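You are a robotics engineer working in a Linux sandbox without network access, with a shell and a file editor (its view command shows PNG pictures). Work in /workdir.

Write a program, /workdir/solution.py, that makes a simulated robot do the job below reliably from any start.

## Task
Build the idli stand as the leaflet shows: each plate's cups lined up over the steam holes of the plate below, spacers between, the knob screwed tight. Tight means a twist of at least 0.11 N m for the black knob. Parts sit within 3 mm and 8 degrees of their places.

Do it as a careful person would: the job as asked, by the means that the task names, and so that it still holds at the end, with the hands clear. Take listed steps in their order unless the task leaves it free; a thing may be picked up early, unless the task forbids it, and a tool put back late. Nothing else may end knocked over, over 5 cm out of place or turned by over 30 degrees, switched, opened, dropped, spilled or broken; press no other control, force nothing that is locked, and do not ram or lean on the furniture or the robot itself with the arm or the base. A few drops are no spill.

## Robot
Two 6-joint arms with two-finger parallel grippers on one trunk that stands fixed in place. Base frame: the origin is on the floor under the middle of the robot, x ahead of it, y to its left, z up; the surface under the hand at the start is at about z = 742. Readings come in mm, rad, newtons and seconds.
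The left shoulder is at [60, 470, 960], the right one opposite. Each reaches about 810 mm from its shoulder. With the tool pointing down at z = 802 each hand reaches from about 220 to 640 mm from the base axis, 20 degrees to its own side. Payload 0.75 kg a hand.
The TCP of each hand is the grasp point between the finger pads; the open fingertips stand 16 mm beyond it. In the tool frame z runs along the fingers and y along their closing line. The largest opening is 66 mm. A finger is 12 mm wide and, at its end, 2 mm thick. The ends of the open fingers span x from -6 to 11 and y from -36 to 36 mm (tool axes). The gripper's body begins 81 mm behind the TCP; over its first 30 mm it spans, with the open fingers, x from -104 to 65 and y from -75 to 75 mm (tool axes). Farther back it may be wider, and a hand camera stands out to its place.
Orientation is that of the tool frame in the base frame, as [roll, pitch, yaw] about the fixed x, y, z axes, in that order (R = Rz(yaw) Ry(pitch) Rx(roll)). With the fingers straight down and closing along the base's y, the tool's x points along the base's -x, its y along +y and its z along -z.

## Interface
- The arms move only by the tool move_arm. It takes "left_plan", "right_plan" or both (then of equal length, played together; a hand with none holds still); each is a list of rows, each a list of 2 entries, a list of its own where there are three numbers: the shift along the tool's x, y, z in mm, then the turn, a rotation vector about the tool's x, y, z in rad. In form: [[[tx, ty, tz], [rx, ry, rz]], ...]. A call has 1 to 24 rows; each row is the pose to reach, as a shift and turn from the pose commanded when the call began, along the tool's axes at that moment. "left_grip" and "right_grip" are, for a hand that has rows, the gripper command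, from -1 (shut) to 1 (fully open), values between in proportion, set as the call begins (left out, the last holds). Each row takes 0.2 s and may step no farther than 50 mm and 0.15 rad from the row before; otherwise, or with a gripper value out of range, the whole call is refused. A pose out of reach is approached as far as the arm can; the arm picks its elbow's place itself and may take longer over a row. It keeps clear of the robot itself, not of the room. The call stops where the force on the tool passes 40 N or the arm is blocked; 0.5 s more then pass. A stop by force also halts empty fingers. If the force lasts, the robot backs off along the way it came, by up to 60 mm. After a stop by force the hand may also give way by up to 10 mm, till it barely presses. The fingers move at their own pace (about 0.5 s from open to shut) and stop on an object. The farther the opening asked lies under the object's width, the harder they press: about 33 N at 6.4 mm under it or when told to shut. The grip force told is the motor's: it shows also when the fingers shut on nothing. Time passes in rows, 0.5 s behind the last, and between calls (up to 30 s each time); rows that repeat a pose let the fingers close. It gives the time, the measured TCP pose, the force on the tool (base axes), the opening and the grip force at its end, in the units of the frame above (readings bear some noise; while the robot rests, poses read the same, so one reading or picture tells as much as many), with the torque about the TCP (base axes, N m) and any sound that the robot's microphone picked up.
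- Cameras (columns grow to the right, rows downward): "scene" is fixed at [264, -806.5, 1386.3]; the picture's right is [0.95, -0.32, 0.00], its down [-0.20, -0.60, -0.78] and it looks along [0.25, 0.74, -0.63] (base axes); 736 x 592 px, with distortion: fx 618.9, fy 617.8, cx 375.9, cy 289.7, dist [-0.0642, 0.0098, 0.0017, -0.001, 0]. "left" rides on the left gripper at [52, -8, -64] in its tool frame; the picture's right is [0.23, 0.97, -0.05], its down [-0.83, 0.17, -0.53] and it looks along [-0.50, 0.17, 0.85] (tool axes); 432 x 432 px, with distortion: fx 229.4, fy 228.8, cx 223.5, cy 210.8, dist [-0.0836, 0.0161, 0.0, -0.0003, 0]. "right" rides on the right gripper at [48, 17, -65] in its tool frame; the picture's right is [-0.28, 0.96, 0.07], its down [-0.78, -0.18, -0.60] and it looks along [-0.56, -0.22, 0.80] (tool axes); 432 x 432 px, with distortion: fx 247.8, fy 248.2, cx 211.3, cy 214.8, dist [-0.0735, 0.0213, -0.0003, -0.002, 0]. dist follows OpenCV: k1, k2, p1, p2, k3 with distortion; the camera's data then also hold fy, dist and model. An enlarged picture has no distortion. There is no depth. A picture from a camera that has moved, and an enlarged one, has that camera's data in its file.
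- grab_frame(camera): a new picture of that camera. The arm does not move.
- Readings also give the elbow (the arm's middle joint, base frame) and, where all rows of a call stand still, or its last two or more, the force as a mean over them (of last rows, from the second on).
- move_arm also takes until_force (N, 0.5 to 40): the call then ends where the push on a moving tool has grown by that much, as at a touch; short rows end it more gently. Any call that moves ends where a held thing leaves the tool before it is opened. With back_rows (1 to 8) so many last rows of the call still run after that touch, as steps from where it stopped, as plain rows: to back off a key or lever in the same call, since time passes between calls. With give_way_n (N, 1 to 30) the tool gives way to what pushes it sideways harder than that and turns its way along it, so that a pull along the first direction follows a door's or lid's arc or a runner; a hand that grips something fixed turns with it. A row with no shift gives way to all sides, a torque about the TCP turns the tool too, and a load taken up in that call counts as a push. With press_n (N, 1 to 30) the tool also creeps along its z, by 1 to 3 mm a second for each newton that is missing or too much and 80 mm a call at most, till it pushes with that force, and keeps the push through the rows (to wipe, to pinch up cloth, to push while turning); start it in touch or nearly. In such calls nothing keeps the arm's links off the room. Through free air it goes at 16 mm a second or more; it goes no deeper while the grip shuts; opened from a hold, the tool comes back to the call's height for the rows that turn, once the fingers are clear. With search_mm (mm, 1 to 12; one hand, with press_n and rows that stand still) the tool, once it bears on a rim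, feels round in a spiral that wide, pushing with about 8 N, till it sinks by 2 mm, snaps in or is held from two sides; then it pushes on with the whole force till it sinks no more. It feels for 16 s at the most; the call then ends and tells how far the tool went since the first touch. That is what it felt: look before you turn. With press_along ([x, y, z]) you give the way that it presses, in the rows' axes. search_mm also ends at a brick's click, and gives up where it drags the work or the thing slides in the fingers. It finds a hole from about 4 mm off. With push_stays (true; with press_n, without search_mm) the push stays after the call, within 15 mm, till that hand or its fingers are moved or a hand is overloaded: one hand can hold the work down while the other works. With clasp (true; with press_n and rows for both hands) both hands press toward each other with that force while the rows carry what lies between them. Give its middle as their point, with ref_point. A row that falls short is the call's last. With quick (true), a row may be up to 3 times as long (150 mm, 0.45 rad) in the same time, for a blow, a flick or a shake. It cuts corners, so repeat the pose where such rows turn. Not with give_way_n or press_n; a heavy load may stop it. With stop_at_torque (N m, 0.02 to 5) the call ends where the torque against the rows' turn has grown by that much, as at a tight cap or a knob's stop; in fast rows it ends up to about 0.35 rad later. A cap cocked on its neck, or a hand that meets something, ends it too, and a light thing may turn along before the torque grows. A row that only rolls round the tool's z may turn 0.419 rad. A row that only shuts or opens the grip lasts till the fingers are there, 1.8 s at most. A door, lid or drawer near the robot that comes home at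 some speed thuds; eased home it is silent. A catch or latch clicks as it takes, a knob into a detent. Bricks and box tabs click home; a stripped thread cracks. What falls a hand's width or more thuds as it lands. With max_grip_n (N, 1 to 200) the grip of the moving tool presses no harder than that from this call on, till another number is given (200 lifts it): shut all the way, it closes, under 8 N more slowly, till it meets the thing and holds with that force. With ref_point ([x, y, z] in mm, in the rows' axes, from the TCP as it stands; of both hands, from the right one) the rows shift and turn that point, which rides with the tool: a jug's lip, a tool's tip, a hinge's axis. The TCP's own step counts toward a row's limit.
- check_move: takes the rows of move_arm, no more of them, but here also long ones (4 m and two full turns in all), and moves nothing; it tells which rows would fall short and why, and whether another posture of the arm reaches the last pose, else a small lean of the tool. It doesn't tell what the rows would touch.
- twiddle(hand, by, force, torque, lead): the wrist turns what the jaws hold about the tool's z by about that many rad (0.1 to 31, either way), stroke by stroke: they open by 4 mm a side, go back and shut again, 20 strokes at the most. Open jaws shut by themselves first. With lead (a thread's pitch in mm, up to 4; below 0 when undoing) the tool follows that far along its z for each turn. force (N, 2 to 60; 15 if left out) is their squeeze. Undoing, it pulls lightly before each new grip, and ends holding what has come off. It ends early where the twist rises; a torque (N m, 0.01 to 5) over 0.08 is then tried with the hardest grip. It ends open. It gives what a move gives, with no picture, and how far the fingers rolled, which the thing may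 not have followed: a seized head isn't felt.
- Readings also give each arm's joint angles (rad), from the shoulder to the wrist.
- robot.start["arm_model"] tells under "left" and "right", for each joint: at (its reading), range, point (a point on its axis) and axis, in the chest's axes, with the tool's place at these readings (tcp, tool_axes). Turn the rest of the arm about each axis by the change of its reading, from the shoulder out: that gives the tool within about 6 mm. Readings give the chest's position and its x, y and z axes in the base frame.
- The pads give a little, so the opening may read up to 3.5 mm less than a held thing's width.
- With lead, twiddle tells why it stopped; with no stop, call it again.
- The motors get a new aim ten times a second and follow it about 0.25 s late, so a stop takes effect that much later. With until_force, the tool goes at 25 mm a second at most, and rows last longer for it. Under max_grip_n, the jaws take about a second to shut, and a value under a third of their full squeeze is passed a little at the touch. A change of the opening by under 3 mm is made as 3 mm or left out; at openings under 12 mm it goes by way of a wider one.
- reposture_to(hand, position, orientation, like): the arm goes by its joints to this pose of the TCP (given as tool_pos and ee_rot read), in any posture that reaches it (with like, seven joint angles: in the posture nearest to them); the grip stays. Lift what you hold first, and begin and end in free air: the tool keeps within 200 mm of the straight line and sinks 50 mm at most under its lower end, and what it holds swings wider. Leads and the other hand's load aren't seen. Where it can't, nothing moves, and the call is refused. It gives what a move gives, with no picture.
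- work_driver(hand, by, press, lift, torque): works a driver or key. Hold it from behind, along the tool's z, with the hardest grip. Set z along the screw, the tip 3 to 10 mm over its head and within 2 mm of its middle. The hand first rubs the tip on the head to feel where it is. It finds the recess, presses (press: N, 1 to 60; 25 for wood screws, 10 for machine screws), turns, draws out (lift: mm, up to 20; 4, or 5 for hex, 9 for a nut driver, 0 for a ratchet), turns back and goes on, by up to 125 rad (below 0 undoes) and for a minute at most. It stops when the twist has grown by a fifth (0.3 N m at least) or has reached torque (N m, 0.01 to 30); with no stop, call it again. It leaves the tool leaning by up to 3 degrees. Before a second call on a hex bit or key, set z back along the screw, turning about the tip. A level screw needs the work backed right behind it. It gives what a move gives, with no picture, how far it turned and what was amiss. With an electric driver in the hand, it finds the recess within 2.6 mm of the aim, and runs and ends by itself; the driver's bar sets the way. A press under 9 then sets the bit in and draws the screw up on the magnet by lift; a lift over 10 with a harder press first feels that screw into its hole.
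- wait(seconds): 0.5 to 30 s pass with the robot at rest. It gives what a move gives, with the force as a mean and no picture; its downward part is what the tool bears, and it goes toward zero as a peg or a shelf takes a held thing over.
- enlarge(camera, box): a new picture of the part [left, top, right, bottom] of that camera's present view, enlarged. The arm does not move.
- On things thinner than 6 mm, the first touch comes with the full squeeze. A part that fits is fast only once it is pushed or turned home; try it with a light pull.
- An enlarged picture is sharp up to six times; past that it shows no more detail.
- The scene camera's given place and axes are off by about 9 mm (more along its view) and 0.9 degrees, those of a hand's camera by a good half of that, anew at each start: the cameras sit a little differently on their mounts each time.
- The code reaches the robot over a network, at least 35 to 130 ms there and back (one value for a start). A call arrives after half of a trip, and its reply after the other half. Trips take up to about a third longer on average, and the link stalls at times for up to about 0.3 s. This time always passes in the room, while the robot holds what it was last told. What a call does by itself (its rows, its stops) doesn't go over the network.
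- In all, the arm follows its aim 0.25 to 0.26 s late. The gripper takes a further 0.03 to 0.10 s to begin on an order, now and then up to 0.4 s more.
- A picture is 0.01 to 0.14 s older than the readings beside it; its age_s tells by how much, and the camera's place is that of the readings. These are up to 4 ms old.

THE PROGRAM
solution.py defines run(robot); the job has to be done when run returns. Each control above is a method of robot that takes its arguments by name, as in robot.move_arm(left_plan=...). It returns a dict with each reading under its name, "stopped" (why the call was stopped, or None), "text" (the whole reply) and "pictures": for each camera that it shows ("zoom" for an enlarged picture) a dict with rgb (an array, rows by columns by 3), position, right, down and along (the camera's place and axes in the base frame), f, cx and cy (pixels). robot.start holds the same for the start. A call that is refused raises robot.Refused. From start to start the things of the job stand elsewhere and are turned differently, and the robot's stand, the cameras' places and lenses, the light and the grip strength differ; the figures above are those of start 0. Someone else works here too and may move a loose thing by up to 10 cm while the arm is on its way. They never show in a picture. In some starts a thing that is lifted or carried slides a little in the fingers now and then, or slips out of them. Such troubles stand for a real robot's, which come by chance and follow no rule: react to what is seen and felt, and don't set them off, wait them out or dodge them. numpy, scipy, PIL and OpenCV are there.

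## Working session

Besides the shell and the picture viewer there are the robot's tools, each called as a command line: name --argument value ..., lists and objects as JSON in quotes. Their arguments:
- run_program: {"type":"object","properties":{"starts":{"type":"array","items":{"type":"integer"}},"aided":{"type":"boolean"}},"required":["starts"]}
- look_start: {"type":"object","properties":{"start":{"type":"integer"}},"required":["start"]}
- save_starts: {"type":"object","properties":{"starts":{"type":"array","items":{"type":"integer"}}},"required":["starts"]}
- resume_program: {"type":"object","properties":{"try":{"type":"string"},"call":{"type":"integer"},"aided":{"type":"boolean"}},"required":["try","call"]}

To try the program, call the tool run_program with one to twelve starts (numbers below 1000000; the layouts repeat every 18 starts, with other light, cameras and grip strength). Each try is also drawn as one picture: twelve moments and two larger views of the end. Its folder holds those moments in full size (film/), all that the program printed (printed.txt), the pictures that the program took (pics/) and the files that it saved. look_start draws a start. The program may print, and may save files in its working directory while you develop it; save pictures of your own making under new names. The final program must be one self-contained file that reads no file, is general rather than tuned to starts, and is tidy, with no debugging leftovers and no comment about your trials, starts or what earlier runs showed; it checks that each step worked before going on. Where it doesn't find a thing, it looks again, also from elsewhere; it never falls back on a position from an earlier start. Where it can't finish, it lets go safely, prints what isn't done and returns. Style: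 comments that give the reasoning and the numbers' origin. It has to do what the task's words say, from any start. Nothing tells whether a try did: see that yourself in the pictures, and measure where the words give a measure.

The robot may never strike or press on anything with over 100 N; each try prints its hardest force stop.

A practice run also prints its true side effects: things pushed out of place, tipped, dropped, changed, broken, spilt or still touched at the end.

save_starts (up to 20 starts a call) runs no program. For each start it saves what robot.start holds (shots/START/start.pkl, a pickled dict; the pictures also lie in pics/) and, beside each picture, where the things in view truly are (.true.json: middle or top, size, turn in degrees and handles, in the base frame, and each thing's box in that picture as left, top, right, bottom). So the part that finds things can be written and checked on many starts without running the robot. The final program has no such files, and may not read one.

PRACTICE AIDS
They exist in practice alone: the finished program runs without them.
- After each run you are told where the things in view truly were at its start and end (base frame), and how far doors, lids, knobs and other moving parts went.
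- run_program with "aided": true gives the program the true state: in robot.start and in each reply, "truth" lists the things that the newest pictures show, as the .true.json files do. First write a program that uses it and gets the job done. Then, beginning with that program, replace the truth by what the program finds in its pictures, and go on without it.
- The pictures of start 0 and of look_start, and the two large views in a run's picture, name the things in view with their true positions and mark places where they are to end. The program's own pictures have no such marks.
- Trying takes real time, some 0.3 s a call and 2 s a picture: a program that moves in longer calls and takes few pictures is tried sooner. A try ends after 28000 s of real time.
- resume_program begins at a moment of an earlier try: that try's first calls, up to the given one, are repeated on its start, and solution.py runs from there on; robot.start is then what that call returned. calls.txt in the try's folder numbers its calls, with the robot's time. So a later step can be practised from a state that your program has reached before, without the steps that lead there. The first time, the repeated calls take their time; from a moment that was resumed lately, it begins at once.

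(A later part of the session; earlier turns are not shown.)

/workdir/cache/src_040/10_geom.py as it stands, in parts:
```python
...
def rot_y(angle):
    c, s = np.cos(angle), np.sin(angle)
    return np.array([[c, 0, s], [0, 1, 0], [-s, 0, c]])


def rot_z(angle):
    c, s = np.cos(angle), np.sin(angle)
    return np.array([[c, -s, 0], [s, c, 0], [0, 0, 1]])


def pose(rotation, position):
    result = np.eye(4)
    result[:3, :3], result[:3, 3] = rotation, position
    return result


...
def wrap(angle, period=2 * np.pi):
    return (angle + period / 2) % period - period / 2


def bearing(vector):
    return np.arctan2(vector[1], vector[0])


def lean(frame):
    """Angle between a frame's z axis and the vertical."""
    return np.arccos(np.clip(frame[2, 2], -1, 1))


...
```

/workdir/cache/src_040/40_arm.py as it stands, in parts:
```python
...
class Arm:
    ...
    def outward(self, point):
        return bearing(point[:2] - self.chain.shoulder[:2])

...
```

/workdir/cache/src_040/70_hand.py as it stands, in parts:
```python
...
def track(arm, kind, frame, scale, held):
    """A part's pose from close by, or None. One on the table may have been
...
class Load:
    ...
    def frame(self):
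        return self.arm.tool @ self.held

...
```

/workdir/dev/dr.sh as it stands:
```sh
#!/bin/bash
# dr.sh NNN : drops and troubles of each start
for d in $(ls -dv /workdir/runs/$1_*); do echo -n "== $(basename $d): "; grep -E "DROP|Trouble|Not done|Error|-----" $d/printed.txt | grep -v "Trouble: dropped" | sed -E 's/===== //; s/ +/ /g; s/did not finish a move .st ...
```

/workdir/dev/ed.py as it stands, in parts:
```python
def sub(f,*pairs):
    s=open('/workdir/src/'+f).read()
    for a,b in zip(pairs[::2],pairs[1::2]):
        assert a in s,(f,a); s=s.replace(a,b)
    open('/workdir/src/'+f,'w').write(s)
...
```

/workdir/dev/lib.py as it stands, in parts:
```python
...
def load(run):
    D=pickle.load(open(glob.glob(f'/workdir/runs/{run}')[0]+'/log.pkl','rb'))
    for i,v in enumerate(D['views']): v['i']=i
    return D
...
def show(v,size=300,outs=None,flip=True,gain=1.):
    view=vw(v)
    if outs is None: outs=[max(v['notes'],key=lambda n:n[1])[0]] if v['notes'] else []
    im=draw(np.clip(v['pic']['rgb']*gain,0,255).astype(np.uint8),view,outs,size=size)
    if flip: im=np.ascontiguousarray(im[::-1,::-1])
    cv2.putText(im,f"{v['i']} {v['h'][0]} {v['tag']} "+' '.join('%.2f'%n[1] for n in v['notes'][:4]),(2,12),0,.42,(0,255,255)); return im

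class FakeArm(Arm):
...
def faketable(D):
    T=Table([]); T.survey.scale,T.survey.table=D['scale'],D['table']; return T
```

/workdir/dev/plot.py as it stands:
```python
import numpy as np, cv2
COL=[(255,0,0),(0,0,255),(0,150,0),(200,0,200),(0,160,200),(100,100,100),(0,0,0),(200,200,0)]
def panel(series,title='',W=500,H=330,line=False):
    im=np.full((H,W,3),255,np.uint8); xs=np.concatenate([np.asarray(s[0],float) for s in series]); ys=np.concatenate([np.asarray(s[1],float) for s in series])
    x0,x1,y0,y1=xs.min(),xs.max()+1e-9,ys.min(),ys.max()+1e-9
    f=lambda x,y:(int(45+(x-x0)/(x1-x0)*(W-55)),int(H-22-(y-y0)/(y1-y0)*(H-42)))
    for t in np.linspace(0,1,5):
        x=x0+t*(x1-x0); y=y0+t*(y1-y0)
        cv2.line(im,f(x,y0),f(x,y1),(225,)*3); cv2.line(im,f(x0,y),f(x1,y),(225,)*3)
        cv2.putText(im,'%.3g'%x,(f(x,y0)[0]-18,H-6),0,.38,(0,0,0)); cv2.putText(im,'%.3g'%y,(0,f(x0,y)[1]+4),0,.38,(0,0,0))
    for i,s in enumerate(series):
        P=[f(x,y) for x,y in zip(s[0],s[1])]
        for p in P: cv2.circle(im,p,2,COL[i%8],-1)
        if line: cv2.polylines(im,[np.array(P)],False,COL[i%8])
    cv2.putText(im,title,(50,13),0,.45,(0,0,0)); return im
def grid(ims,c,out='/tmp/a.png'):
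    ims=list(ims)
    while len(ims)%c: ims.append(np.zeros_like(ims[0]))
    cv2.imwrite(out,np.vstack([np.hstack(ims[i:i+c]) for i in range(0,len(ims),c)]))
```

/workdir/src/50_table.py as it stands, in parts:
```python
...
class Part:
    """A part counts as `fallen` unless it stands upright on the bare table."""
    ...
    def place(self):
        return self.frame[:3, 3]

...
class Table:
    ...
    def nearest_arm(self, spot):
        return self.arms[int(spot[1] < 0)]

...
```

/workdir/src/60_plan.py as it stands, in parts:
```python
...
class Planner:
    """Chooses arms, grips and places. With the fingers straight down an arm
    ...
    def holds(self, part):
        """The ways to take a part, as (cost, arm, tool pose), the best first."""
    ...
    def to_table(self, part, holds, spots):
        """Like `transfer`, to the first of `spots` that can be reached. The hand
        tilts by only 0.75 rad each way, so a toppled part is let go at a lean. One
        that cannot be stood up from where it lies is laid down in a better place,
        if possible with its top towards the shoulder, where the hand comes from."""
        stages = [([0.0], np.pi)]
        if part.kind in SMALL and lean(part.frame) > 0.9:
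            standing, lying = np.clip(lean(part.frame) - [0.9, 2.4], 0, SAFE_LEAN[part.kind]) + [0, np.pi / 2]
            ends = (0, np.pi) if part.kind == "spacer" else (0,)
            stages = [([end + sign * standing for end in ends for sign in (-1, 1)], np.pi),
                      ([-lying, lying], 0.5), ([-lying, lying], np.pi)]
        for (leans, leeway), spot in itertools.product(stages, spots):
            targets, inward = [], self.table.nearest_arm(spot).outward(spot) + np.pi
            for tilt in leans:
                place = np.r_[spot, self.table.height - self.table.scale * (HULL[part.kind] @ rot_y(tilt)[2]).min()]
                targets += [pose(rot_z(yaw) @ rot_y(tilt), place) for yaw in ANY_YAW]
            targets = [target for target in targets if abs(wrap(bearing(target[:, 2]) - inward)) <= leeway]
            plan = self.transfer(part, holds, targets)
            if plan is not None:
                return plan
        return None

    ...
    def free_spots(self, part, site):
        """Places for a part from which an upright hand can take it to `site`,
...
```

run_program --starts '[18,19,20,21,22,23,24,25,26,27,28,29]' --aided true

```text
start 18: the program ran to its end; ended at 3054 s after 2664 calls; force stops 0; side effects: none; picture: runs/042_start18/film.png
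truly, at the start (base frame, mm): idli stand foot middle [493.0, -49.0, 808.0], turned -9.0 degrees; idli plate middle [507.0, 101.0, 752.0], turned -77.0 degrees; steel spacer middle [344.0, 114.0, 750.0], turned 44.0 degrees; idli plate middle [509.0, -240.0, 752.0], turned -27.0 degrees; steel spacer middle [372.0, 131.0, 750.0], turned 6.0 degrees; idli plate middle [439.0, 274.0, 752.0], turned -4.0 degrees; steel spacer middle [266.0, -149.0, 750.0], turned -101.0 degrees; idli plate middle [328.0, -366.0, 752.0], turned -75.0 degrees; black knob middle [295.0, -5.0, 755.0], turned -92.0 degrees
truly, at the end (base frame, mm): idli stand foot middle [308.0, 2.0, 808.0], turned 6.0 degrees; idli plate middle [308.0, 2.0, 766.0], turned -105.0 degrees; steel spacer middle [308.0, 2.0, 783.0], turned -2.0 degrees; idli plate middle [308.0, 2.0, 822.0], turned 15.0 degrees; steel spacer middle [308.0, 2.0, 839.0], turned 19.0 degrees; idli plate middle [308.0, 2.0, 794.0], turned -45.0 degrees; steel spacer middle [308.0, 2.0, 811.0], turned -93.0 degrees; idli plate middle [308.0, 2.0, 849.0], turned -46.0 degrees; black knob middle [281.0, -197.0, 755.0], turned -44.0 degrees

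start 19: the program ran to its end; ended at 2984 s after 2881 calls; force stops 0; side effects: none; picture: runs/042_start19/film.png
truly, at the start (base frame, mm): idli stand foot middle [556.0, -162.0, 817.0], turned -109.0 degrees; idli plate middle [554.0, 50.0, 759.0], turned -79.0 degrees; steel spacer middle [335.0, 21.0, 756.0], turned -54.0 degrees; idli plate middle [504.0, -367.0, 759.0], turned -19.0 degrees; steel spacer middle [285.0, -114.0, 756.0], turned -52.0 degrees; idli plate middle [415.0, 170.0, 759.0], turned 7.0 degrees; steel spacer middle [372.0, -342.0, 756.0], turned -81.0 degrees; idli plate middle [307.0, -450.0, 759.0], turned -76.0 degrees; black knob middle [319.0, -288.0, 762.0], turned 18.0 degrees
truly, at the end (base frame, mm): idli stand foot middle [402.0, -71.0, 817.0], turned -98.0 degrees; idli plate middle [402.0, -71.0, 773.0], turned -91.0 degrees; steel spacer middle [402.0, -71.0, 849.0], turned 11.0 degrees; idli plate middle [402.0, -71.0, 831.0], turned 33.0 degrees; steel spacer middle [402.0, -71.0, 791.0], turned -68.0 degrees; idli plate middle [402.0, -71.0, 802.0], turned -31.0 degrees; idli plate middle [401.0, -71.0, 860.0], turned -27.0 degrees; black knob middle [275.0, -240.0, 762.0], turned 135.0 degrees

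start 20: the program ran to its end; ended at 253 s after 260 calls; force stops 0; side effects: none; picture: runs/042_start20/film.png
truly, at the start (base frame, mm): idli stand foot middle [434.0, 27.0, 805.0], turned -97.0 degrees; idli plate middle [502.0, 210.0, 748.0], turned -94.0 degrees; steel spacer middle [346.0, 157.0, 746.0], turned 97.0 degrees; idli plate middle [465.0, -170.0, 748.0], turned -27.0 degrees; steel spacer middle [278.0, 67.0, 746.0], turned -84.0 degrees; idli plate middle [363.0, 339.0, 748.0], turned -14.0 degrees; steel spacer middle [332.0, -162.0, 746.0], turned -104.0 degrees; idli plate middle [366.0, -333.0, 748.0], turned -74.0 degrees; black knob middle [320.0, -83.0, 751.0], turned 75.0 degrees; leaflet middle [755.0, 88.0, 863.0], turned -89.0 degrees
truly, at the end (base frame, mm): idli stand foot middle [360.0, 89.0, 805.0], turned -101.0 degrees; idli plate middle [502.0, 210.0, 748.0], turned -94.0 degrees; steel spacer middle [346.0, 157.0, 746.0], turned 97.0 degrees; idli plate middle [465.0, -170.0, 748.0], turned -27.0 degrees; steel spacer middle [278.0, 67.0, 746.0], turned -84.0 degrees; idli plate middle [363.0, 339.0, 748.0], turned -14.0 degrees; steel spacer middle [332.0, -162.0, 746.0], turned -104.0 degrees; idli plate middle [366.0, -333.0, 748.0], turned -74.0 degrees; black knob middle [320.0, -83.0, 751.0], turned 75.0 degrees

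start 21: the program ran to its end; ended at 1298 s after 1087 calls; force stops 1, the hardest at 42 N; side effects: none; picture: runs/042_start21/film.png
truly, at the start (base frame, mm): idli stand foot middle [453.0, -14.0, 812.0], turned -97.0 degrees; idli plate middle [537.0, 146.0, 755.0], turned -86.0 degrees; steel spacer middle [311.0, -22.0, 753.0], turned -125.0 degrees; idli plate middle [545.0, -231.0, 755.0], turned -62.0 degrees; steel spacer middle [408.0, 62.0, 753.0], turned -108.0 degrees; idli plate middle [384.0, 205.0, 755.0], turned 17.0 degrees; steel spacer middle [305.0, -125.0, 753.0], turned -77.0 degrees; idli plate middle [349.0, -376.0, 755.0], turned -82.0 degrees; black knob middle [387.0, -173.0, 758.0], turned -56.0 degrees
truly, at the end (base frame, mm): idli stand foot middle [298.0, -30.0, 812.0], turned -96.0 degrees; idli plate middle [537.0, 146.0, 755.0], turned -86.0 degrees; steel spacer middle [446.0, -124.0, 753.0], turned -136.0 degrees; idli plate middle [545.0, -231.0, 755.0], turned -62.0 degrees; steel spacer middle [434.0, 38.0, 753.0], turned -127.0 degrees; idli plate middle [342.0, 92.0, 755.0], turned 82.0 degrees; steel spacer middle [305.0, -125.0, 753.0], turned -77.0 degrees; idli plate middle [349.0, -376.0, 755.0], turned -82.0 degrees; black knob middle [387.0, -173.0, 758.0], turned -56.0 degrees

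start 22: the program ran to its end; ended at 3281 s after 2728 calls; force stops 1, the hardest at 40 N; side effects: none; picture: runs/042_start22/film.png
truly, at the start (base frame, mm): idli stand foot middle [441.0, -75.0, 806.0], turned -90.0 degrees; idli plate middle [486.0, 115.0, 750.0], turned -106.0 degrees; steel spacer middle [349.0, 80.0, 747.0], turned -152.0 degrees; idli plate middle [451.0, -254.0, 750.0], turned -40.0 degrees; steel spacer middle [227.0, -8.0, 747.0], turned -55.0 degrees; idli plate middle [319.0, 258.0, 750.0], turned 12.0 degrees; steel spacer middle [327.0, -189.0, 747.0], turned 34.0 degrees; idli plate middle [351.0, -399.0, 750.0], turned -79.0 degrees; black knob middle [287.0, -113.0, 753.0], turned -78.0 degrees; leaflet middle [736.0, 87.0, 868.0], turned -76.0 degrees
truly, at the end (base frame, mm): idli stand foot middle [442.0, -74.0, 806.0], turned -90.0 degrees; idli plate middle [442.0, -73.0, 791.0], turned -74.0 degrees; steel spacer middle [442.0, -74.0, 781.0], turned -155.0 degrees; idli plate middle [442.0, -74.0, 763.0], turned -14.0 degrees; idli plate middle [442.0, -73.0, 847.0], turned -74.0 degrees; steel spacer middle [441.0, -74.0, 809.0], turned 114.0 degrees; idli plate middle [441.0, -74.0, 819.0], turned -14.0 degrees; black knob middle [290.0, -226.0, 753.0], turned -44.0 degrees

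start 23: the program ran to its end; ended at 878 s after 597 calls; force stops 0; side effects: none; picture: runs/042_start23/film.png
truly, at the start (base frame, mm): idli stand foot middle [474.0, 27.0, 802.0], turned -94.0 degrees; idli plate middle [548.0, 200.0, 747.0], turned -74.0 degrees; steel spacer middle [259.0, 151.0, 744.0], turned -46.0 degrees; idli plate middle [539.0, -175.0, 747.0], turned -33.0 degrees; steel spacer middle [392.0, 84.0, 744.0], turned -50.0 degrees; idli plate middle [363.0, 382.0, 747.0], turned -5.0 degrees; steel spacer middle [310.0, -133.0, 744.0], turned -50.0 degrees; idli plate middle [330.0, -271.0, 747.0], turned -83.0 degrees; black knob middle [331.0, 60.0, 750.0], turned 127.0 degrees
truly, at the end (base frame, mm): idli stand foot middle [411.0, -77.0, 802.0], turned -106.0 degrees; idli plate middle [548.0, 200.0, 747.0], turned -74.0 degrees; steel spacer middle [259.0, 151.0, 744.0], turned -46.0 degrees; idli plate middle [411.0, -77.0, 760.0], turned -17.0 degrees; steel spacer middle [392.0, 84.0, 744.0], turned -50.0 degrees; idli plate middle [363.0, 382.0, 747.0], turned -5.0 degrees; idli plate middle [330.0, -271.0, 747.0], turned -83.0 degrees; black knob middle [331.0, 60.0, 750.0], turned 127.0 degrees

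start 24: the program ran to its end; ended at 2463 s after 1934 calls; force stops 2, the hardest at 40 N; side effects: none; picture: runs/042_start24/film.png
truly, at the start (base frame, mm): idli stand foot middle [364.0, -107.0, 801.0], turned -88.0 degrees; idli plate middle [504.0, 86.0, 747.0], turned -100.0 degrees; steel spacer middle [279.0, 26.0, 745.0], turned -68.0 degrees; idli plate middle [456.0, -269.0, 747.0], turned -46.0 degrees; steel spacer middle [389.0, 52.0, 745.0], turned -138.0 degrees; idli plate middle [307.0, 197.0, 747.0], turned 23.0 degrees; steel spacer middle [243.0, -158.0, 745.0], turned 83.0 degrees; idli plate middle [331.0, -397.0, 747.0], turned -78.0 degrees; black knob middle [241.0, -86.0, 750.0], turned -45.0 degrees; leaflet middle [739.0, -57.0, 866.0], turned -74.0 degrees
truly, at the end (base frame, mm): idli stand foot middle [386.0, -68.0, 801.0], turned -93.0 degrees; idli plate middle [386.0, -67.0, 760.0], turned -124.0 degrees; steel spacer middle [279.0, 26.0, 745.0], turned -68.0 degrees; idli plate middle [408.0, -245.0, 747.0], turned -137.0 degrees; steel spacer middle [386.0, -67.0, 777.0], turned -137.0 degrees; idli plate middle [307.0, 197.0, 747.0], turned 23.0 degrees; steel spacer middle [243.0, -158.0, 745.0], turned 83.0 degrees; idli plate middle [331.0, -397.0, 747.0], turned -78.0 degrees; black knob middle [241.0, -86.0, 750.0], turned -45.0 degrees

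start 25: the program ran to its end; ended at 1275 s after 1312 calls; force stops 0; side effects: none; picture: runs/042_start25/film.png
truly, at the start (base frame, mm): idli stand foot middle [519.0, -69.0, 805.0], turned -81.0 degrees; idli plate middle [548.0, 111.0, 749.0], turned -120.0 degrees; steel spacer middle [335.0, -5.0, 747.0], turned -98.0 degrees; idli plate middle [517.0, -274.0, 749.0], turned -41.0 degrees; steel spacer middle [398.0, -66.0, 747.0], turned -51.0 degrees; idli plate middle [389.0, 193.0, 749.0], turned -9.0 degrees; steel spacer middle [331.0, -126.0, 747.0], turned -139.0 degrees; idli plate middle [414.0, -442.0, 749.0], turned -95.0 degrees; black knob middle [362.0, -206.0, 752.0], turned -132.0 degrees
truly, at the end (base frame, mm): idli stand foot middle [331.0, 31.0, 805.0], turned -63.0 degrees; idli plate middle [331.0, 32.0, 790.0], turned -97.0 degrees; steel spacer middle [331.0, 31.0, 836.0], turned -22.0 degrees; idli plate middle [331.0, 32.0, 818.0], turned -36.0 degrees; steel spacer middle [331.0, 30.0, 780.0], turned -41.0 degrees; idli plate middle [331.0, 31.0, 763.0], turned -37.0 degrees; steel spacer middle [331.0, 31.0, 808.0], turned -122.0 degrees; idli plate middle [331.0, 31.0, 846.0], turned -96.0 degrees; black knob middle [331.0, 31.0, 874.0], turned -97.0 degrees

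start 26: the program ran to its end; ended at 3583 s after 2362 calls; force stops 0; side effects: wr idli knob on the floor; picture: runs/042_start26/film.png
truly, at the start (base frame, mm): idli stand foot middle [559.0, -51.0, 798.0], turned 7.0 degrees; idli plate middle [521.0, 142.0, 741.0], turned -94.0 degrees; steel spacer middle [283.0, -3.0, 739.0], turned -127.0 degrees; idli plate middle [493.0, -258.0, 741.0], turned -49.0 degrees; steel spacer middle [424.0, -28.0, 739.0], turned 132.0 degrees; idli plate middle [332.0, 218.0, 741.0], turned 11.0 degrees; steel spacer middle [340.0, -238.0, 739.0], turned 60.0 degrees; idli plate middle [338.0, -385.0, 741.0], turned -76.0 degrees; black knob middle [272.0, -46.0, 744.0], turned 79.0 degrees; leaflet middle [778.0, -65.0, 862.0], turned -94.0 degrees
truly, at the end (base frame, mm): idli stand foot middle [314.0, 52.0, 798.0], turned 18.0 degrees; idli plate middle [314.0, 51.0, 783.0], turned 178.0 degrees; steel spacer middle [314.0, 52.0, 773.0], turned -109.0 degrees; idli plate middle [315.0, 52.0, 812.0], turned -2.0 degrees; steel spacer middle [315.0, 52.0, 802.0], turned -21.0 degrees; idli plate middle [315.0, 52.0, 755.0], turned -2.0 degrees; idli plate middle [314.0, 51.0, 841.0], turned -63.0 degrees

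start 27: the program ran to its end; ended at 3915 s after 3315 calls; force stops 2, the hardest at 40 N; side effects: none; picture: runs/042_start27/film.png
truly, at the start (base frame, mm): idli stand foot middle [481.0, -43.0, 803.0], turned -109.0 degrees; idli plate middle [548.0, 136.0, 745.0], turned -69.0 degrees; steel spacer middle [315.0, 46.0, 743.0], turned -135.0 degrees; idli plate middle [542.0, -238.0, 745.0], turned -54.0 degrees; steel spacer middle [337.0, -93.0, 743.0], turned -156.0 degrees; idli plate middle [379.0, 219.0, 745.0], turned 6.0 degrees; steel spacer middle [320.0, -175.0, 743.0], turned -70.0 degrees; idli plate middle [399.0, -334.0, 745.0], turned -79.0 degrees; black knob middle [394.0, -127.0, 748.0], turned 140.0 degrees
truly, at the end (base frame, mm): idli stand foot middle [315.0, 22.0, 803.0], turned -96.0 degrees; idli plate middle [314.0, 22.0, 817.0], turned -19.0 degrees; steel spacer middle [315.0, 21.0, 777.0], turned 134.0 degrees; idli plate middle [315.0, 22.0, 788.0], turned 41.0 degrees; steel spacer middle [264.0, -91.0, 743.0], turned 99.0 degrees; idli plate middle [315.0, 21.0, 759.0], turned -19.0 degrees; steel spacer middle [315.0, 22.0, 806.0], turned -34.0 degrees; idli plate middle [399.0, -334.0, 745.0], turned -79.0 degrees; black knob middle [325.0, -190.0, 748.0], turned 68.0 degrees

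start 28: the program ran to its end; ended at 3670 s after 2780 calls; force stops 0; side effects: none; picture: runs/042_start28/film.png
truly, at the start (base frame, mm): idli stand foot middle [386.0, 83.0, 806.0], turned -99.0 degrees; idli plate middle [479.0, 274.0, 749.0], turned -96.0 degrees; steel spacer middle [241.0, 88.0, 746.0], turned -127.0 degrees; idli plate middle [465.0, -76.0, 749.0], turned -76.0 degrees; steel spacer middle [301.0, 24.0, 746.0], turned 126.0 degrees; idli plate middle [281.0, 374.0, 749.0], turned -7.0 degrees; steel spacer middle [313.0, -97.0, 746.0], turned 96.0 degrees; idli plate middle [327.0, -202.0, 749.0], turned -55.0 degrees; black knob middle [240.0, -1.0, 752.0], turned -64.0 degrees
truly, at the end (base frame, mm): idli stand foot middle [387.0, 81.0, 806.0], turned -99.0 degrees; idli plate middle [387.0, 81.0, 791.0], turned -105.0 degrees; steel spacer middle [387.0, 80.0, 781.0], turned -109.0 degrees; idli plate middle [387.0, 81.0, 763.0], turned -45.0 degrees; steel spacer middle [386.0, 81.0, 809.0], turned 133.0 degrees; idli plate middle [386.0, 81.0, 848.0], turned 15.0 degrees; steel spacer middle [387.0, 80.0, 838.0], turned 173.0 degrees; idli plate middle [387.0, 81.0, 820.0], turned -45.0 degrees; black knob middle [319.0, 258.0, 752.0], turned 45.0 degrees

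start 29: the program ran to its end; ended at 1766 s after 1742 calls; force stops 0; side effects: none; picture: runs/042_start29/film.png
truly, at the start (base frame, mm): idli stand foot middle [425.0, -16.0, 796.0], turned -101.0 degrees; idli plate middle [465.0, 159.0, 740.0], turned -90.0 degrees; steel spacer middle [339.0, 145.0, 738.0], turned -43.0 degrees; idli plate middle [544.0, -228.0, 740.0], turned -27.0 degrees; steel spacer middle [227.0, -69.0, 738.0], turned -94.0 degrees; idli plate middle [307.0, 257.0, 740.0], turned 28.0 degrees; steel spacer middle [374.0, -178.0, 738.0], turned -68.0 degrees; idli plate middle [378.0, -345.0, 740.0], turned -50.0 degrees; black knob middle [318.0, -79.0, 743.0], turned 58.0 degrees; leaflet middle [767.0, -55.0, 857.0], turned -95.0 degrees
truly, at the end (base frame, mm): idli stand foot middle [377.0, -47.0, 796.0], turned -101.0 degrees; idli plate middle [377.0, -47.0, 754.0], turned -104.0 degrees; steel spacer middle [378.0, -48.0, 827.0], turned -31.0 degrees; idli plate middle [378.0, -47.0, 782.0], turned -44.0 degrees; idli plate middle [378.0, -47.0, 838.0], turned 77.0 degrees; steel spacer middle [377.0, -48.0, 772.0], turned -48.0 degrees; idli plate middle [377.0, -48.0, 810.0], turned 17.0 degrees; black knob middle [377.0, -47.0, 867.0], turned 128.0 degrees
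```

```bash
cd /workdir; dev/dr.sh 042
```

```text
== 042_start18: 79s/v38 knob0 r205; 171s/v78 foot0 r126; 395s/v141 spacer1 r116; 630s/v206 spacer3 r141; 975s/v324 spacer5 r176; 1253s/v441 plate6 r302; 1403s/v503 knob7 r141; 
    2237s/v939 Trouble: a part does not stay upright.
    3046s/v1350 Trouble: a part does not stay upright.
    3046s/v1350 Not done: still to go on the rod: knob; the knob is not tight.
== 042_start19: 83s/v58 foot0 r78; 315s/v141 spacer1 r33; 817s/v394 plate4 r225; 977s/v471 spacer5 r332; 1152s/v552 plate6 r38; 1325s/v631 knob7 r149; 
    2177s/v1134 Trouble: a part does not stay upright.
    2977s/v1595 Trouble: a part does not stay upright.
    2977s/v1595 Not done: still to go on the rod: knob; the knob is not tight.
== 042_start20: 75s/v48 foot0 r34; 
    161s/v88 Trouble: the foot is not in the hand.
    245s/v131 Trouble: the foot is not in the hand.
    245s/v131 Not done: still to go on the rod: plate, spacer, plate, spacer, plate, spacer, plate, knob
== 042_start21: 104s/v42 foot0 r65; 
    117s/v43 Trouble: the right arm  1 (right hand): the force on the tool passed its limit at 42 N (th
    263s/v95 plate0 r110; 
    471s/v162 Trouble: the left arm  4 (left hand): the held thing left the tool
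    1223s/v370 Trouble: a plate is not seen where it was.
    1290s/v407 Trouble: a plate is not seen where it was.
    1290s/v407 Not done: still to go on the rod: plate, spacer, plate, spacer, plate, spacer, plate, knob
== 042_start22: 74s/v52 plate0 r155; 
    158s/v91 Trouble: the right arm  1 (right hand): the force on the tool passed its limit at 40 N (th
    331s/v154 spacer1 r93; 646s/v245 plate4 r209; 
    722s/v288 Trouble: a plate is not seen where it was.
    992s/v374 knob7 r154; 
    1575s/v575 Trouble: the left arm did not finish a move (out of reach).
    2295s/v878 Trouble: a knob is not seen where it was.
    3042s/v1173 Trouble: a part does not stay upright.
    3273s/v1274 Trouble: a knob is not seen where it was.
    3273s/v1274 Not done: still to go on the rod: knob; the knob is not tight.
== 042_start23: 177s/v58 spacer1 r73; 
    527s/v215 Trouble: the right arm did not finish a move (out of reach).
    872s/v369 Trouble: the right arm did not finish a move (out of reach).
    872s/v369 Not done: still to go on the rod: spacer, plate, spacer, plate, spacer, plate, knob; the k
== 042_start24: 251s/v72 plate2 r14; 
    476s/v237 Trouble: the stand cannot be made out where it was.
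    744s/v436 Trouble: the stand cannot be made out where it was.
    1099s/v608 Trouble: the left arm  14 (left hand): the arm was blocked (upper arm on something outside
    1179s/v656 Trouble: the left arm  3 (left hand): the arm was blocked (upper arm on something outside)
    1647s/v879 Trouble: the left arm  21 (left hand): the arm was blocked
    1778s/v941 Trouble: the left arm  12 (left hand): the arm was blocked (upper arm on something outside
    1909s/v1003 Trouble: the left arm  16 (left hand): the force on the tool passed its limit at 40 N (the
    1993s/v1046 Trouble: the left arm  6 (left hand): the arm was blocked (upper arm on something outside)
    2129s/v1110 Trouble: the left arm  16 (left hand): the arm was blocked (upper arm on something outside
    2280s/v1180 Trouble: the left arm  13 (left hand): the force on the tool passed its limit at 40 N (the
    2457s/v1251 Trouble: the left arm  14 (left hand): the arm was blocked (upper arm on something outside
    2457s/v1251 Not done: still to go on the rod: plate, spacer, plate, spacer, plate, spacer, plate, knob
== 042_start25: 216s/v86 spacer1 r106; 560s/v200 spacer5 r13; 931s/v405 plate6 r17; 1156s/v529 knob7 r193; 
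== 042_start26: 168s/v51 plate0 r133; 
    297s/v95 Trouble: the left arm  5 (left hand): the held thing left the tool
    450s/v153 spacer1 r26; 808s/v276 spacer3 r70; 
    1128s/v395 Trouble: the right arm  9 (right hand): the held thing left the tool
    1281s/v452 spacer5 r201; 1548s/v564 plate6 r304; 1702s/v624 knob7 r138; 
    2414s/v834 Trouble: no knob is to be seen.
    2908s/v1001 Trouble: the left arm did not finish a move (out of reach).
    3578s/v1208 Trouble: no knob is to be seen.
    3578s/v1208 Not done: still to go on the rod: knob; the knob is not tight.
== 042_start27:     76s/v57 Trouble: the left arm  4 (left hand): the held thing left the tool
    267s/v183 foot0 r144; 419s/v244 plate0 r128; 596s/v314 spacer1 r79; 1124s/v587 plate2 r168; 1707s/v891 spacer3 r164; 2261s/v1170 plate4 r124; 2387s/v1231 knob4 r216; 
    3402s/v1656 Trouble: the right arm  1 (right hand): the force on the tool passed its limit at 40 N (th
    3890s/v1941 Trouble: the right arm  1 (right hand): the force on the tool passed its limit at 40 N (th
    3890s/v1941 Not done: still to go on the rod: spacer, plate, knob; the knob is not tight.
== 042_start28: 77s/v57 spacer0 r170; 185s/v119 plate0 r129; 387s/v199 spacer1 r87; 682s/v290 plate4 r195; 852s/v360 spacer5 r78; 1192s/v515 knob7 r84; 
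    2436s/v1012 Trouble: a part does not stay upright.
    3662s/v1526 Trouble: a part does not stay upright.
    3662s/v1526 Not done: still to go on the rod: knob; the knob is not tight.
== 042_start29: 73s/v36 knob0 r209; 157s/v73 foot0 r91; 
    164s/v74 Trouble: the right arm  10 (right hand): the held thing left the tool
    380s/v151 Trouble: a plate is not seen where it was.
    471s/v192 plate0 r165; 638s/v244 spacer1 r80; 
    761s/v284 Trouble: no arm can move the spacer from where it is.
    1066s/v387 spacer3 r84; 1491s/v514 knob7 r65; 
```

```bash
cd /workdir; cat > dev/ev.sh <<'E'
#!/bin/bash
# ev.sh RUN from to [lines] [extra regex]
awk -v a=$2 -v b=$3 '$1+0>=a && $1+0<=b' /workdir/runs/$1/printed.txt | grep -E "scan ->|to_table|track|pick|lower -> False|uncover|---|===${5:+|$5}" | sed -E 's/ +/ /g; s/ slack [-0-9.]+//g; s/\[ /[/g; s/\. / /g; s/\.\]/]/g; s/=+/=/; s/\(\(.*//; s/(track[^]]*\]) \[.*/\1/' | cut -c1-150 | head -${4:-14}; echo
E
chmod +x dev/ev.sh; dev/ev.sh 042_start18 1403 1720 12;  dev/ev.sh 042_start19 1325 1700 20 | grep -E "scan|to_table"; dev/ev.sh 042_start20 70 165 12 "note foot"; dev/ev.sh 042_start21 100 120; dev/ev.sh 042_start21 471 1223 12 "note plate"; dev/ev.sh 042_start22 74 160; dev/ev.sh 042_start24 251 750 22 "note plate .3[5-9]"
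```

```text
1403s v503 = DROP knob 7 at [313 -141 857] from rod 141
1405s v504 -----
1482s v564 scan -> foot[309 -1 742] knob[283 -205 769]! 
1482s v564 move = knob[283 -205 769]!
1482s v564 to_table -> holds 86 best 0.00 spots 5 right tilt 0.70 turn 1.44 -> [290 -200 761] lean 1.77 tilt 0.67 turn -0.08
1482s v564 pick right knob[283 -205 769]! tilt 0.70 turn 1.44
1524s v565 track -> knob w 43.9 [0.69]
1535s v566 track -> knob w 26.0 [0.66 0.66 0.66 0.64 0.66]
1544s v567 track -> knob w 26.0 [0.65 0.65 0.57 0.65 0.61]
1634s v640 scan -> foot[309 -1 742] knob[277 -208 742]! 
1634s v640 move = knob[277 -208 742]!
1634s v640 to_table -> holds 26 best 0.07 spots 5 right tilt 0.20 turn -0.83 -> [290 -210 742] lean 0.00 tilt 0.11 turn -0.06

1411s v722 scan -> foot[406 -71 748] knob[308 -246 774]! 
1411s v722 to_table -> holds 80 best 0.00 spots 5 right tilt 0.70 turn 1.49 -> [310 -250 767] lean 1.77 tilt 0.66 turn -0.47
1568s v809 scan -> foot[406 -71 748] knob[312 -254 749]! 
1568s v809 to_table -> holds 24 best 0.05 spots 5 right tilt 0.20 turn -0.71 -> [310 -250 748] lean 0.00 tilt 0.64 turn -0.45
75s v48 = DROP foot 0 at [413 55 759] from rod 34
78s v49 -----
100s v60 note foot [415.5 50.8 741.8] lean 0.13
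139s v88 scan -> foot[415 51 742]! kppppsss
139s v88 move = foot[415 51 742]!
139s v88 to_table -> holds 361 best 0.01 spots 5 left tilt 0.05 turn 0.19 -> [550 380 737] lean 0.00 tilt 0.10 turn -0.08
139s v88 pick left foot[415 51 742]! tilt 0.05 turn 0.19
161s v88 -----

104s v42 = DROP foot 0 at [384 -28 772] from rod 65
107s v43 -----
108s v43 to_table -> holds 1 best 0.00 spots 1 right tilt 0.09 turn 0.00 -> [449 -20 745] lean 0.00 tilt 0.17 turn -0.07
117s v43 -----

471s v162 -----
493s v173 note plate [535 137.5 755.4] lean 0.00
496s v178 note plate [366.7 89.3 755 ] lean 3.12
514s v190 note plate [337.2 -380.5 755.6] lean 0.00
517s v193 note plate [536.6 -239.4 755.3] lean 0.00
532s v197 scan -> foot[294 -31 745] plate[367 89 755]! kpppsss
532s v197 move = plate[367 89 755]!
532s v197 grip_on_rim -> to_table left [390 146 785] tilt 1.03 turn -1.18
619s v208 note plate [535.1 137.5 755.4] lean 0.00
622s v213 note plate [356.7 69.4 756.1] lean 3.12
641s v224 note plate [337.5 -380.3 756 ] lean 0.01
644s v227 note plate [536.5 -239 756.1] lean 0.00

74s v52 = DROP plate 0 at [432 -236 788] from rod 155
77s v53 -----
135s v91 scan -> foot[433 -80 739] plate[432 -233 749]! kpppsss
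135s v91 move = plate[432 -233 749]!
135s v91 grip_on_rim -> to_table right [385 -195 778] tilt 1.05 turn -1.38
155s v91 lower -> False gap [1.91 0.3 13.16] lag -5.8 tilt 1.05 turn 0.15 w 66.0
158s v91 -----

251s v72 = DROP plate 2 at [386 -84 910] from rod 14
254s v73 -----
274s v86 note plate [386.7 -70.5 761.9] lean 0.14
463s v231 scan -> foot[387 -70 737] kppss
476s v237 -----
497s v254 note plate [386.2 -70.4 761.9] lean 0.14
731s v431 scan -> foot[386 -70 737] kppss
744s v436 -----
```

```bash
cd /workdir; grep -E "note knob" runs/042_start18/printed.txt | tail -n +8 | head -6; grep -E "note knob" runs/042_start19/printed.txt | tail -4;  grep -E "note knob" runs/042_start28/printed.txt | tail -3; cd dev; python - <<'E'
from lib import *
L=[]
for r,ns in (('042_start21',(178,213)),('042_start22',(53,)),('042_start24',(73,86)),('042_start20',(49,60)),('042_start18',(641,))):
    V=load(r)['views']; L+=[V[n] for n in ns]
grid([show(v,260) for v in L],4)
E
```

```text
1120s v387 note knob [ 318.7 -159.1  742.3] lean 0.00
1278s v452 note knob [ 318.9 -159.6  742.3] lean 0.00
1482s v564 note knob [ 283.1 -204.6  769. ] lean 3.14
1634s v640 note knob [ 277.1 -207.8  741.6] lean 0.31
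1774s v720 note knob [ 294.4 -192.7  755.1] lean 1.56
1911s v794 note knob [ 289.8 -189.8  755.3] lean 1.57
2520s v1367 note knob [ 289.5 -230.2  762.5] lean 1.58
2652s v1444 note knob [ 275.5 -240.5  744.5] lean 0.26
2785s v1519 note knob [ 293.5 -226.2  761.9] lean 1.57
2919s v1592 note knob [ 289.4 -230.2  761.6] lean 1.57
3236s v1361 note knob [329.7 250.1 753.3] lean 1.57
3409s v1437 note knob [330.6 250.5 753.7] lean 1.57
3609s v1523 note knob [330.5 249.9 753.2] lean 1.57
```

View /tmp/a.png

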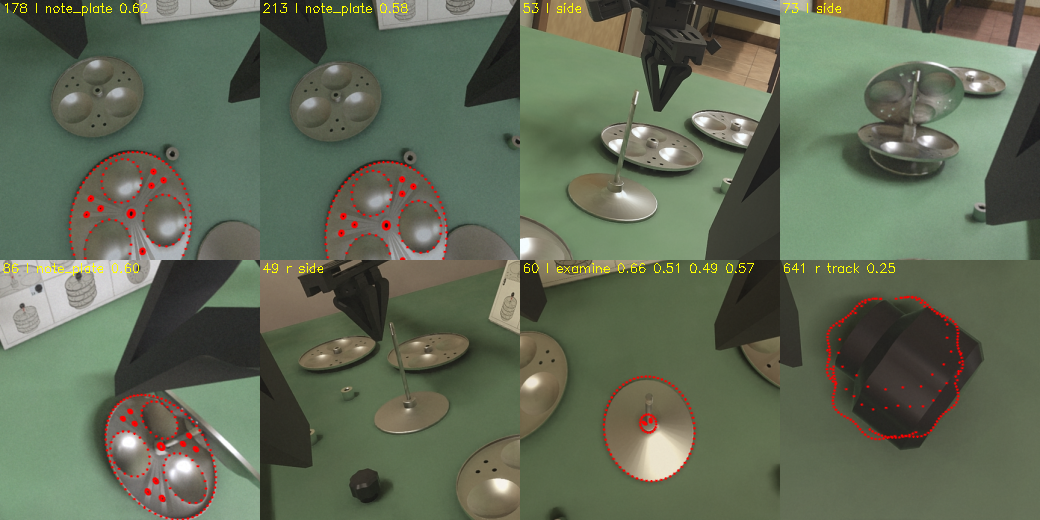

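```bash
cd /workdir; dev/ev.sh 042_start18 1770 2100 40 | grep -E "to_table"; dev/ev.sh 042_start28 1192 1900 40 | grep -E "to_table"; grep -h -A1 "move.*knob.*!" runs/0{32,41_start22,42_start25,42_start29}*/printed.txt | grep to_table | sed -E 's/ +/ /g' | cut -c1-150; cd dev; cat > t8.py <<'E'
from lib import *
def setup(run):
    D=load(run); T=faketable(D); T.arms=[FakeArm(D,[v for v in D['views'] if v['h']==h][-1]) for h in ('left','right')]; T.room=D['room']
    T.stand=Part('foot',D['stand']); T.top_plate=D['top_plate']; P=Planner(T); P.allowed=lambda *a:True
    return D,T,P
if __name__=='__main__':
  D,T,P=setup('042_start18'); a=T.arms[1]
  for xy in ((290,-190),(400,-280),(480,-330)):
    for d in np.arange(-3,4)*.8:
        p=Part('knob',pose(rot_z(a.outward(np.array(xy))+np.pi+d)@rot_y(1.57),[*xy,T.height+14]),True); T.parts=[p]
        H=P.holds(p); r=P.to_table(p,H,P.free_spots(p,T.stand.place[:2]))
        q=sorted((round(float(np.arccos(-t[:3,2]@p.frame[:3,2])),2),round(float(c),1)) for c,_,t in H)[:3]
        print(xy,'%.1f'%d,q,r and (r[2][:3,3].round(),round(float(lean(r[2])),2)))
E
python t8.py
```

```text
1774s v720 to_table -> holds 17 best 0.04 spots 5 right tilt 0.00 turn 0.62 -> [290 -190 757] lean 1.57 tilt 0.01 turn -0.10
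1911s v794 to_table -> holds 10 best 0.00 spots 5 right tilt 0.00 turn -0.10 -> [290 -190 757] lean 1.57 tilt 0.00 turn -0.10
2048s v874 to_table -> holds 10 best 0.00 spots 5 right tilt 0.00 turn -0.10 -> [290 -190 757] lean 1.57 tilt 0.00 turn -0.10
1269s v568 to_table -> holds 40 best 0.05 spots 5 left tilt 0.30 turn -1.36 -> [340 250 755] lean 1.57 tilt 0.29 turn 2.74
1513s v651 to_table -> holds 15 best 0.02 spots 5 left tilt 0.10 turn -0.40 -> [340 250 754] lean 1.57 tilt 0.10 turn -0.12
1728s v745 to_table -> holds 7 best 0.00 spots 5 left tilt 0.00 turn -0.12 -> [330 250 754] lean 1.57 tilt 0.00 turn -0.11
545s v149 to_table -> holds 25 best 0.21 spots 5 right tilt 0.60 turn 1.70 slack 0.12 -> [ 310. -240. 738.] lean 0.20 tilt 0.77 turn 0.04 slack 0.25
1801s v699 to_table -> holds 29 best 0.05 spots 5 left tilt 0.70 turn 2.50 slack 0.39 -> [ 270. -150. 741.] lean 0.20 tilt 0.66 turn -0.06 slack 0.16
1598s v564 to_table -> holds 16 best 0.02 spots 5 right tilt 0.30 turn 0.15 slack 0.29 -> [ 290. -200. 732.] lean 0.20 tilt 1.07 turn 1.24 slack 0.20
(290, -190) -2.4 [(0.97, 3.9), (0.97, 4.0), (1.07, 1.6)] (array([ 290., -190.,  744.]), 0.2)
(290, -190) -1.6 [(0.87, 1.0), (0.87, 1.6), (0.97, 0.6)] (array([ 290., -190.,  744.]), 0.2)
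(290, -190) -0.8 [(1.07, 0.9), (1.07, 1.4), (1.17, 0.5)] (array([ 290., -190.,  744.]), 0.2)
(290, -190) 0.0 [(1.37, 0.2), (1.47, 0.0), (1.57, 0.0)] (array([ 290., -190.,  757.]), 1.57)
(290, -190) 0.8 [(1.17, 0.7), (1.17, 1.2), (1.27, 0.3)] (array([ 290., -190.,  744.]), 0.2)
(290, -190) 1.6 [(0.87, 0.5), (0.87, 0.5), (0.97, 0.4)] (array([ 290., -190.,  744.]), 0.2)
(290, -190) 2.4 [(0.87, 0.3), (0.87, 0.8), (0.97, 0.2)] (array([ 290., -190.,  744.]), 0.2)
(400, -280) -2.4 [(0.87, 0.3), (0.87, 0.8), (0.97, 0.2)] (array([ 390., -280.,  744.]), 0.2)
(400, -280) -1.6 [(0.87, 0.5), (0.87, 0.5), (0.97, 0.4)] (array([ 390., -280.,  744.]), 0.2)
(400, -280) -0.8 [(1.07, 0.7), (1.07, 1.2), (1.17, 0.3)] (array([ 390., -280.,  744.]), 0.2)
(400, -280) 0.0 [(1.27, 0.6), (1.37, 0.0), (1.47, 0.0)] (array([ 390., -280.,  757.]), 1.57)
(400, -280) 0.8 [(1.07, 0.9), (1.07, 1.4), (1.17, 0.5)] (array([ 390., -280.,  744.]), 0.2)
(400, -280) 1.6 [(0.87, 0.5), (0.87, 0.5), (0.97, 0.4)] (array([ 390., -280.,  744.]), 0.2)
(400, -280) 2.4 [(0.87, 0.3), (0.87, 0.8), (0.97, 0.2)] (array([ 390., -280.,  744.]), 0.2)
(480, -330) -2.4 [(0.87, 1.0), (0.87, 1.4), (0.97, 0.6)] (array([ 420., -350.,  744.]), 0.2)
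(480, -330) -1.6 [(0.87, 0.5), (0.87, 0.5), (0.97, 0.4)] (array([ 420., -350.,  744.]), 0.2)
(480, -330) -0.8 [(0.87, 1.1), (0.97, 0.7), (0.97, 1.2)] (array([ 420., -350.,  744.]), 0.2)
(480, -330) 0.0 [(1.17, 0.9), (1.27, 0.2), (1.37, 0.0)] (array([ 420., -350.,  757.]), 1.57)
(480, -330) 0.8 [(0.97, 0.9), (0.97, 1.4), (1.07, 0.5)] (array([ 420., -350.,  744.]), 0.2)
(480, -330) 1.6 [(0.87, 0.5), (0.87, 0.5), (0.97, 0.4)] (array([ 420., -350.,  744.]), 0.2)
(480, -330) 2.4 [(0.87, 1.0), (0.87, 1.4), (0.97, 0.6)] (array([ 420., -350.,  744.]), 0.2)
```

```bash
cd /workdir/dev; cat > e_.py <<'E'
from ed import *
sub('60_plan.py','if possible with its top towards the shoulder, where the hand comes from."""','if possible crosswise to the arm, for the wrist tilts farthest sideways."""',
'([-lying, lying], 0.5)','([-lying, lying], 0.4)','targets, inward = [], self.table.nearest_arm(spot).outward(spot) + np.pi','targets, crosswise = [], self.table.nearest_arm(spot).outward(spot) + np.pi / 2',
'abs(wrap(bearing(target[:, 2]) - inward)) <= leeway','abs(wrap(bearing(target[:, 2]) - crosswise, np.pi)) <= leeway')
E
python e_.py; cd ..; for d in runs/04[12]_*; do grep -B1 -E "note knob" $d/printed.txt | grep -q . && grep -E "find_fallen -> knob 0.([4-9]|3[3-9])" $d/printed.txt | sed -E "s/ +/ /g; s/find_fallen -> knob//; s/^[0-9]+s/$(basename $d)/" | tr '\n' ';' | sed -E 's/;0[0-9]+_start[0-9]+/;/g; s/\[[^]]*\] //g; s/lean //g; s/;$/\n/'; done
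```

```text
041_start20 v324  0.71 3.12; v490  0.60 1.57; v539  0.61 1.57; v599  0.57 1.56; v651  0.63 1.57; v723  0.63 1.57; v878  0.57 1.59
041_start22 v699  0.51 1.56
042_start18 v564  0.81 3.14; v640  0.39 0.31; v720  0.58 1.56; v794  0.67 1.57; v874  0.68 1.57; v936  0.67 1.57; v1002  0.61 1.58; v1079  0.65 1.57; v1144  0.67 1.57; v1214  0.52 1.58; v1279  0.57 1.57; v1347  0.62 1.57
042_start19 v722  0.86 3.13; v809  0.46 0.84; v893  0.42 0.77; v969  0.65 1.57; v1049  0.47 0.27; v1131  0.65 1.58; v1208  0.72 1.58; v1291  0.64 1.57; v1367  0.75 1.58; v1444  0.45 0.26; v1519  0.70 1.57; v1592  0.69 1.57
042_start22 v420  0.78 3.11; v470  0.35 0.32; v620  0.63 1.57; v671  0.45 1.42; v717  0.77 1.57; v769  0.72 1.57; v821  0.79 1.57; v868  0.40 0.23; v921  0.41 0.25; v972  0.65 1.57; v1021  0.61 1.56; v1070  0.69 1.57; v1120  0.78 1.58; v1170  0.69 1.57; v1214  0.75 1.57; v1264  0.40 0.05
042_start27 v1229  0.43 1.58; v1298  0.48 1.57
042_start28 v568  0.56 1.56; v651  0.66 1.57; v745  0.68 1.57; v831  0.72 1.58; v918  0.77 1.58; v1009  0.62 1.56; v1097  0.74 1.57; v1183  0.70 1.57; v1268  0.68 1.57; v1361  0.68 1.57; v1437  0.73 1.57; v1523  0.73 1.57
042_start29 v564  0.57 1.57
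```

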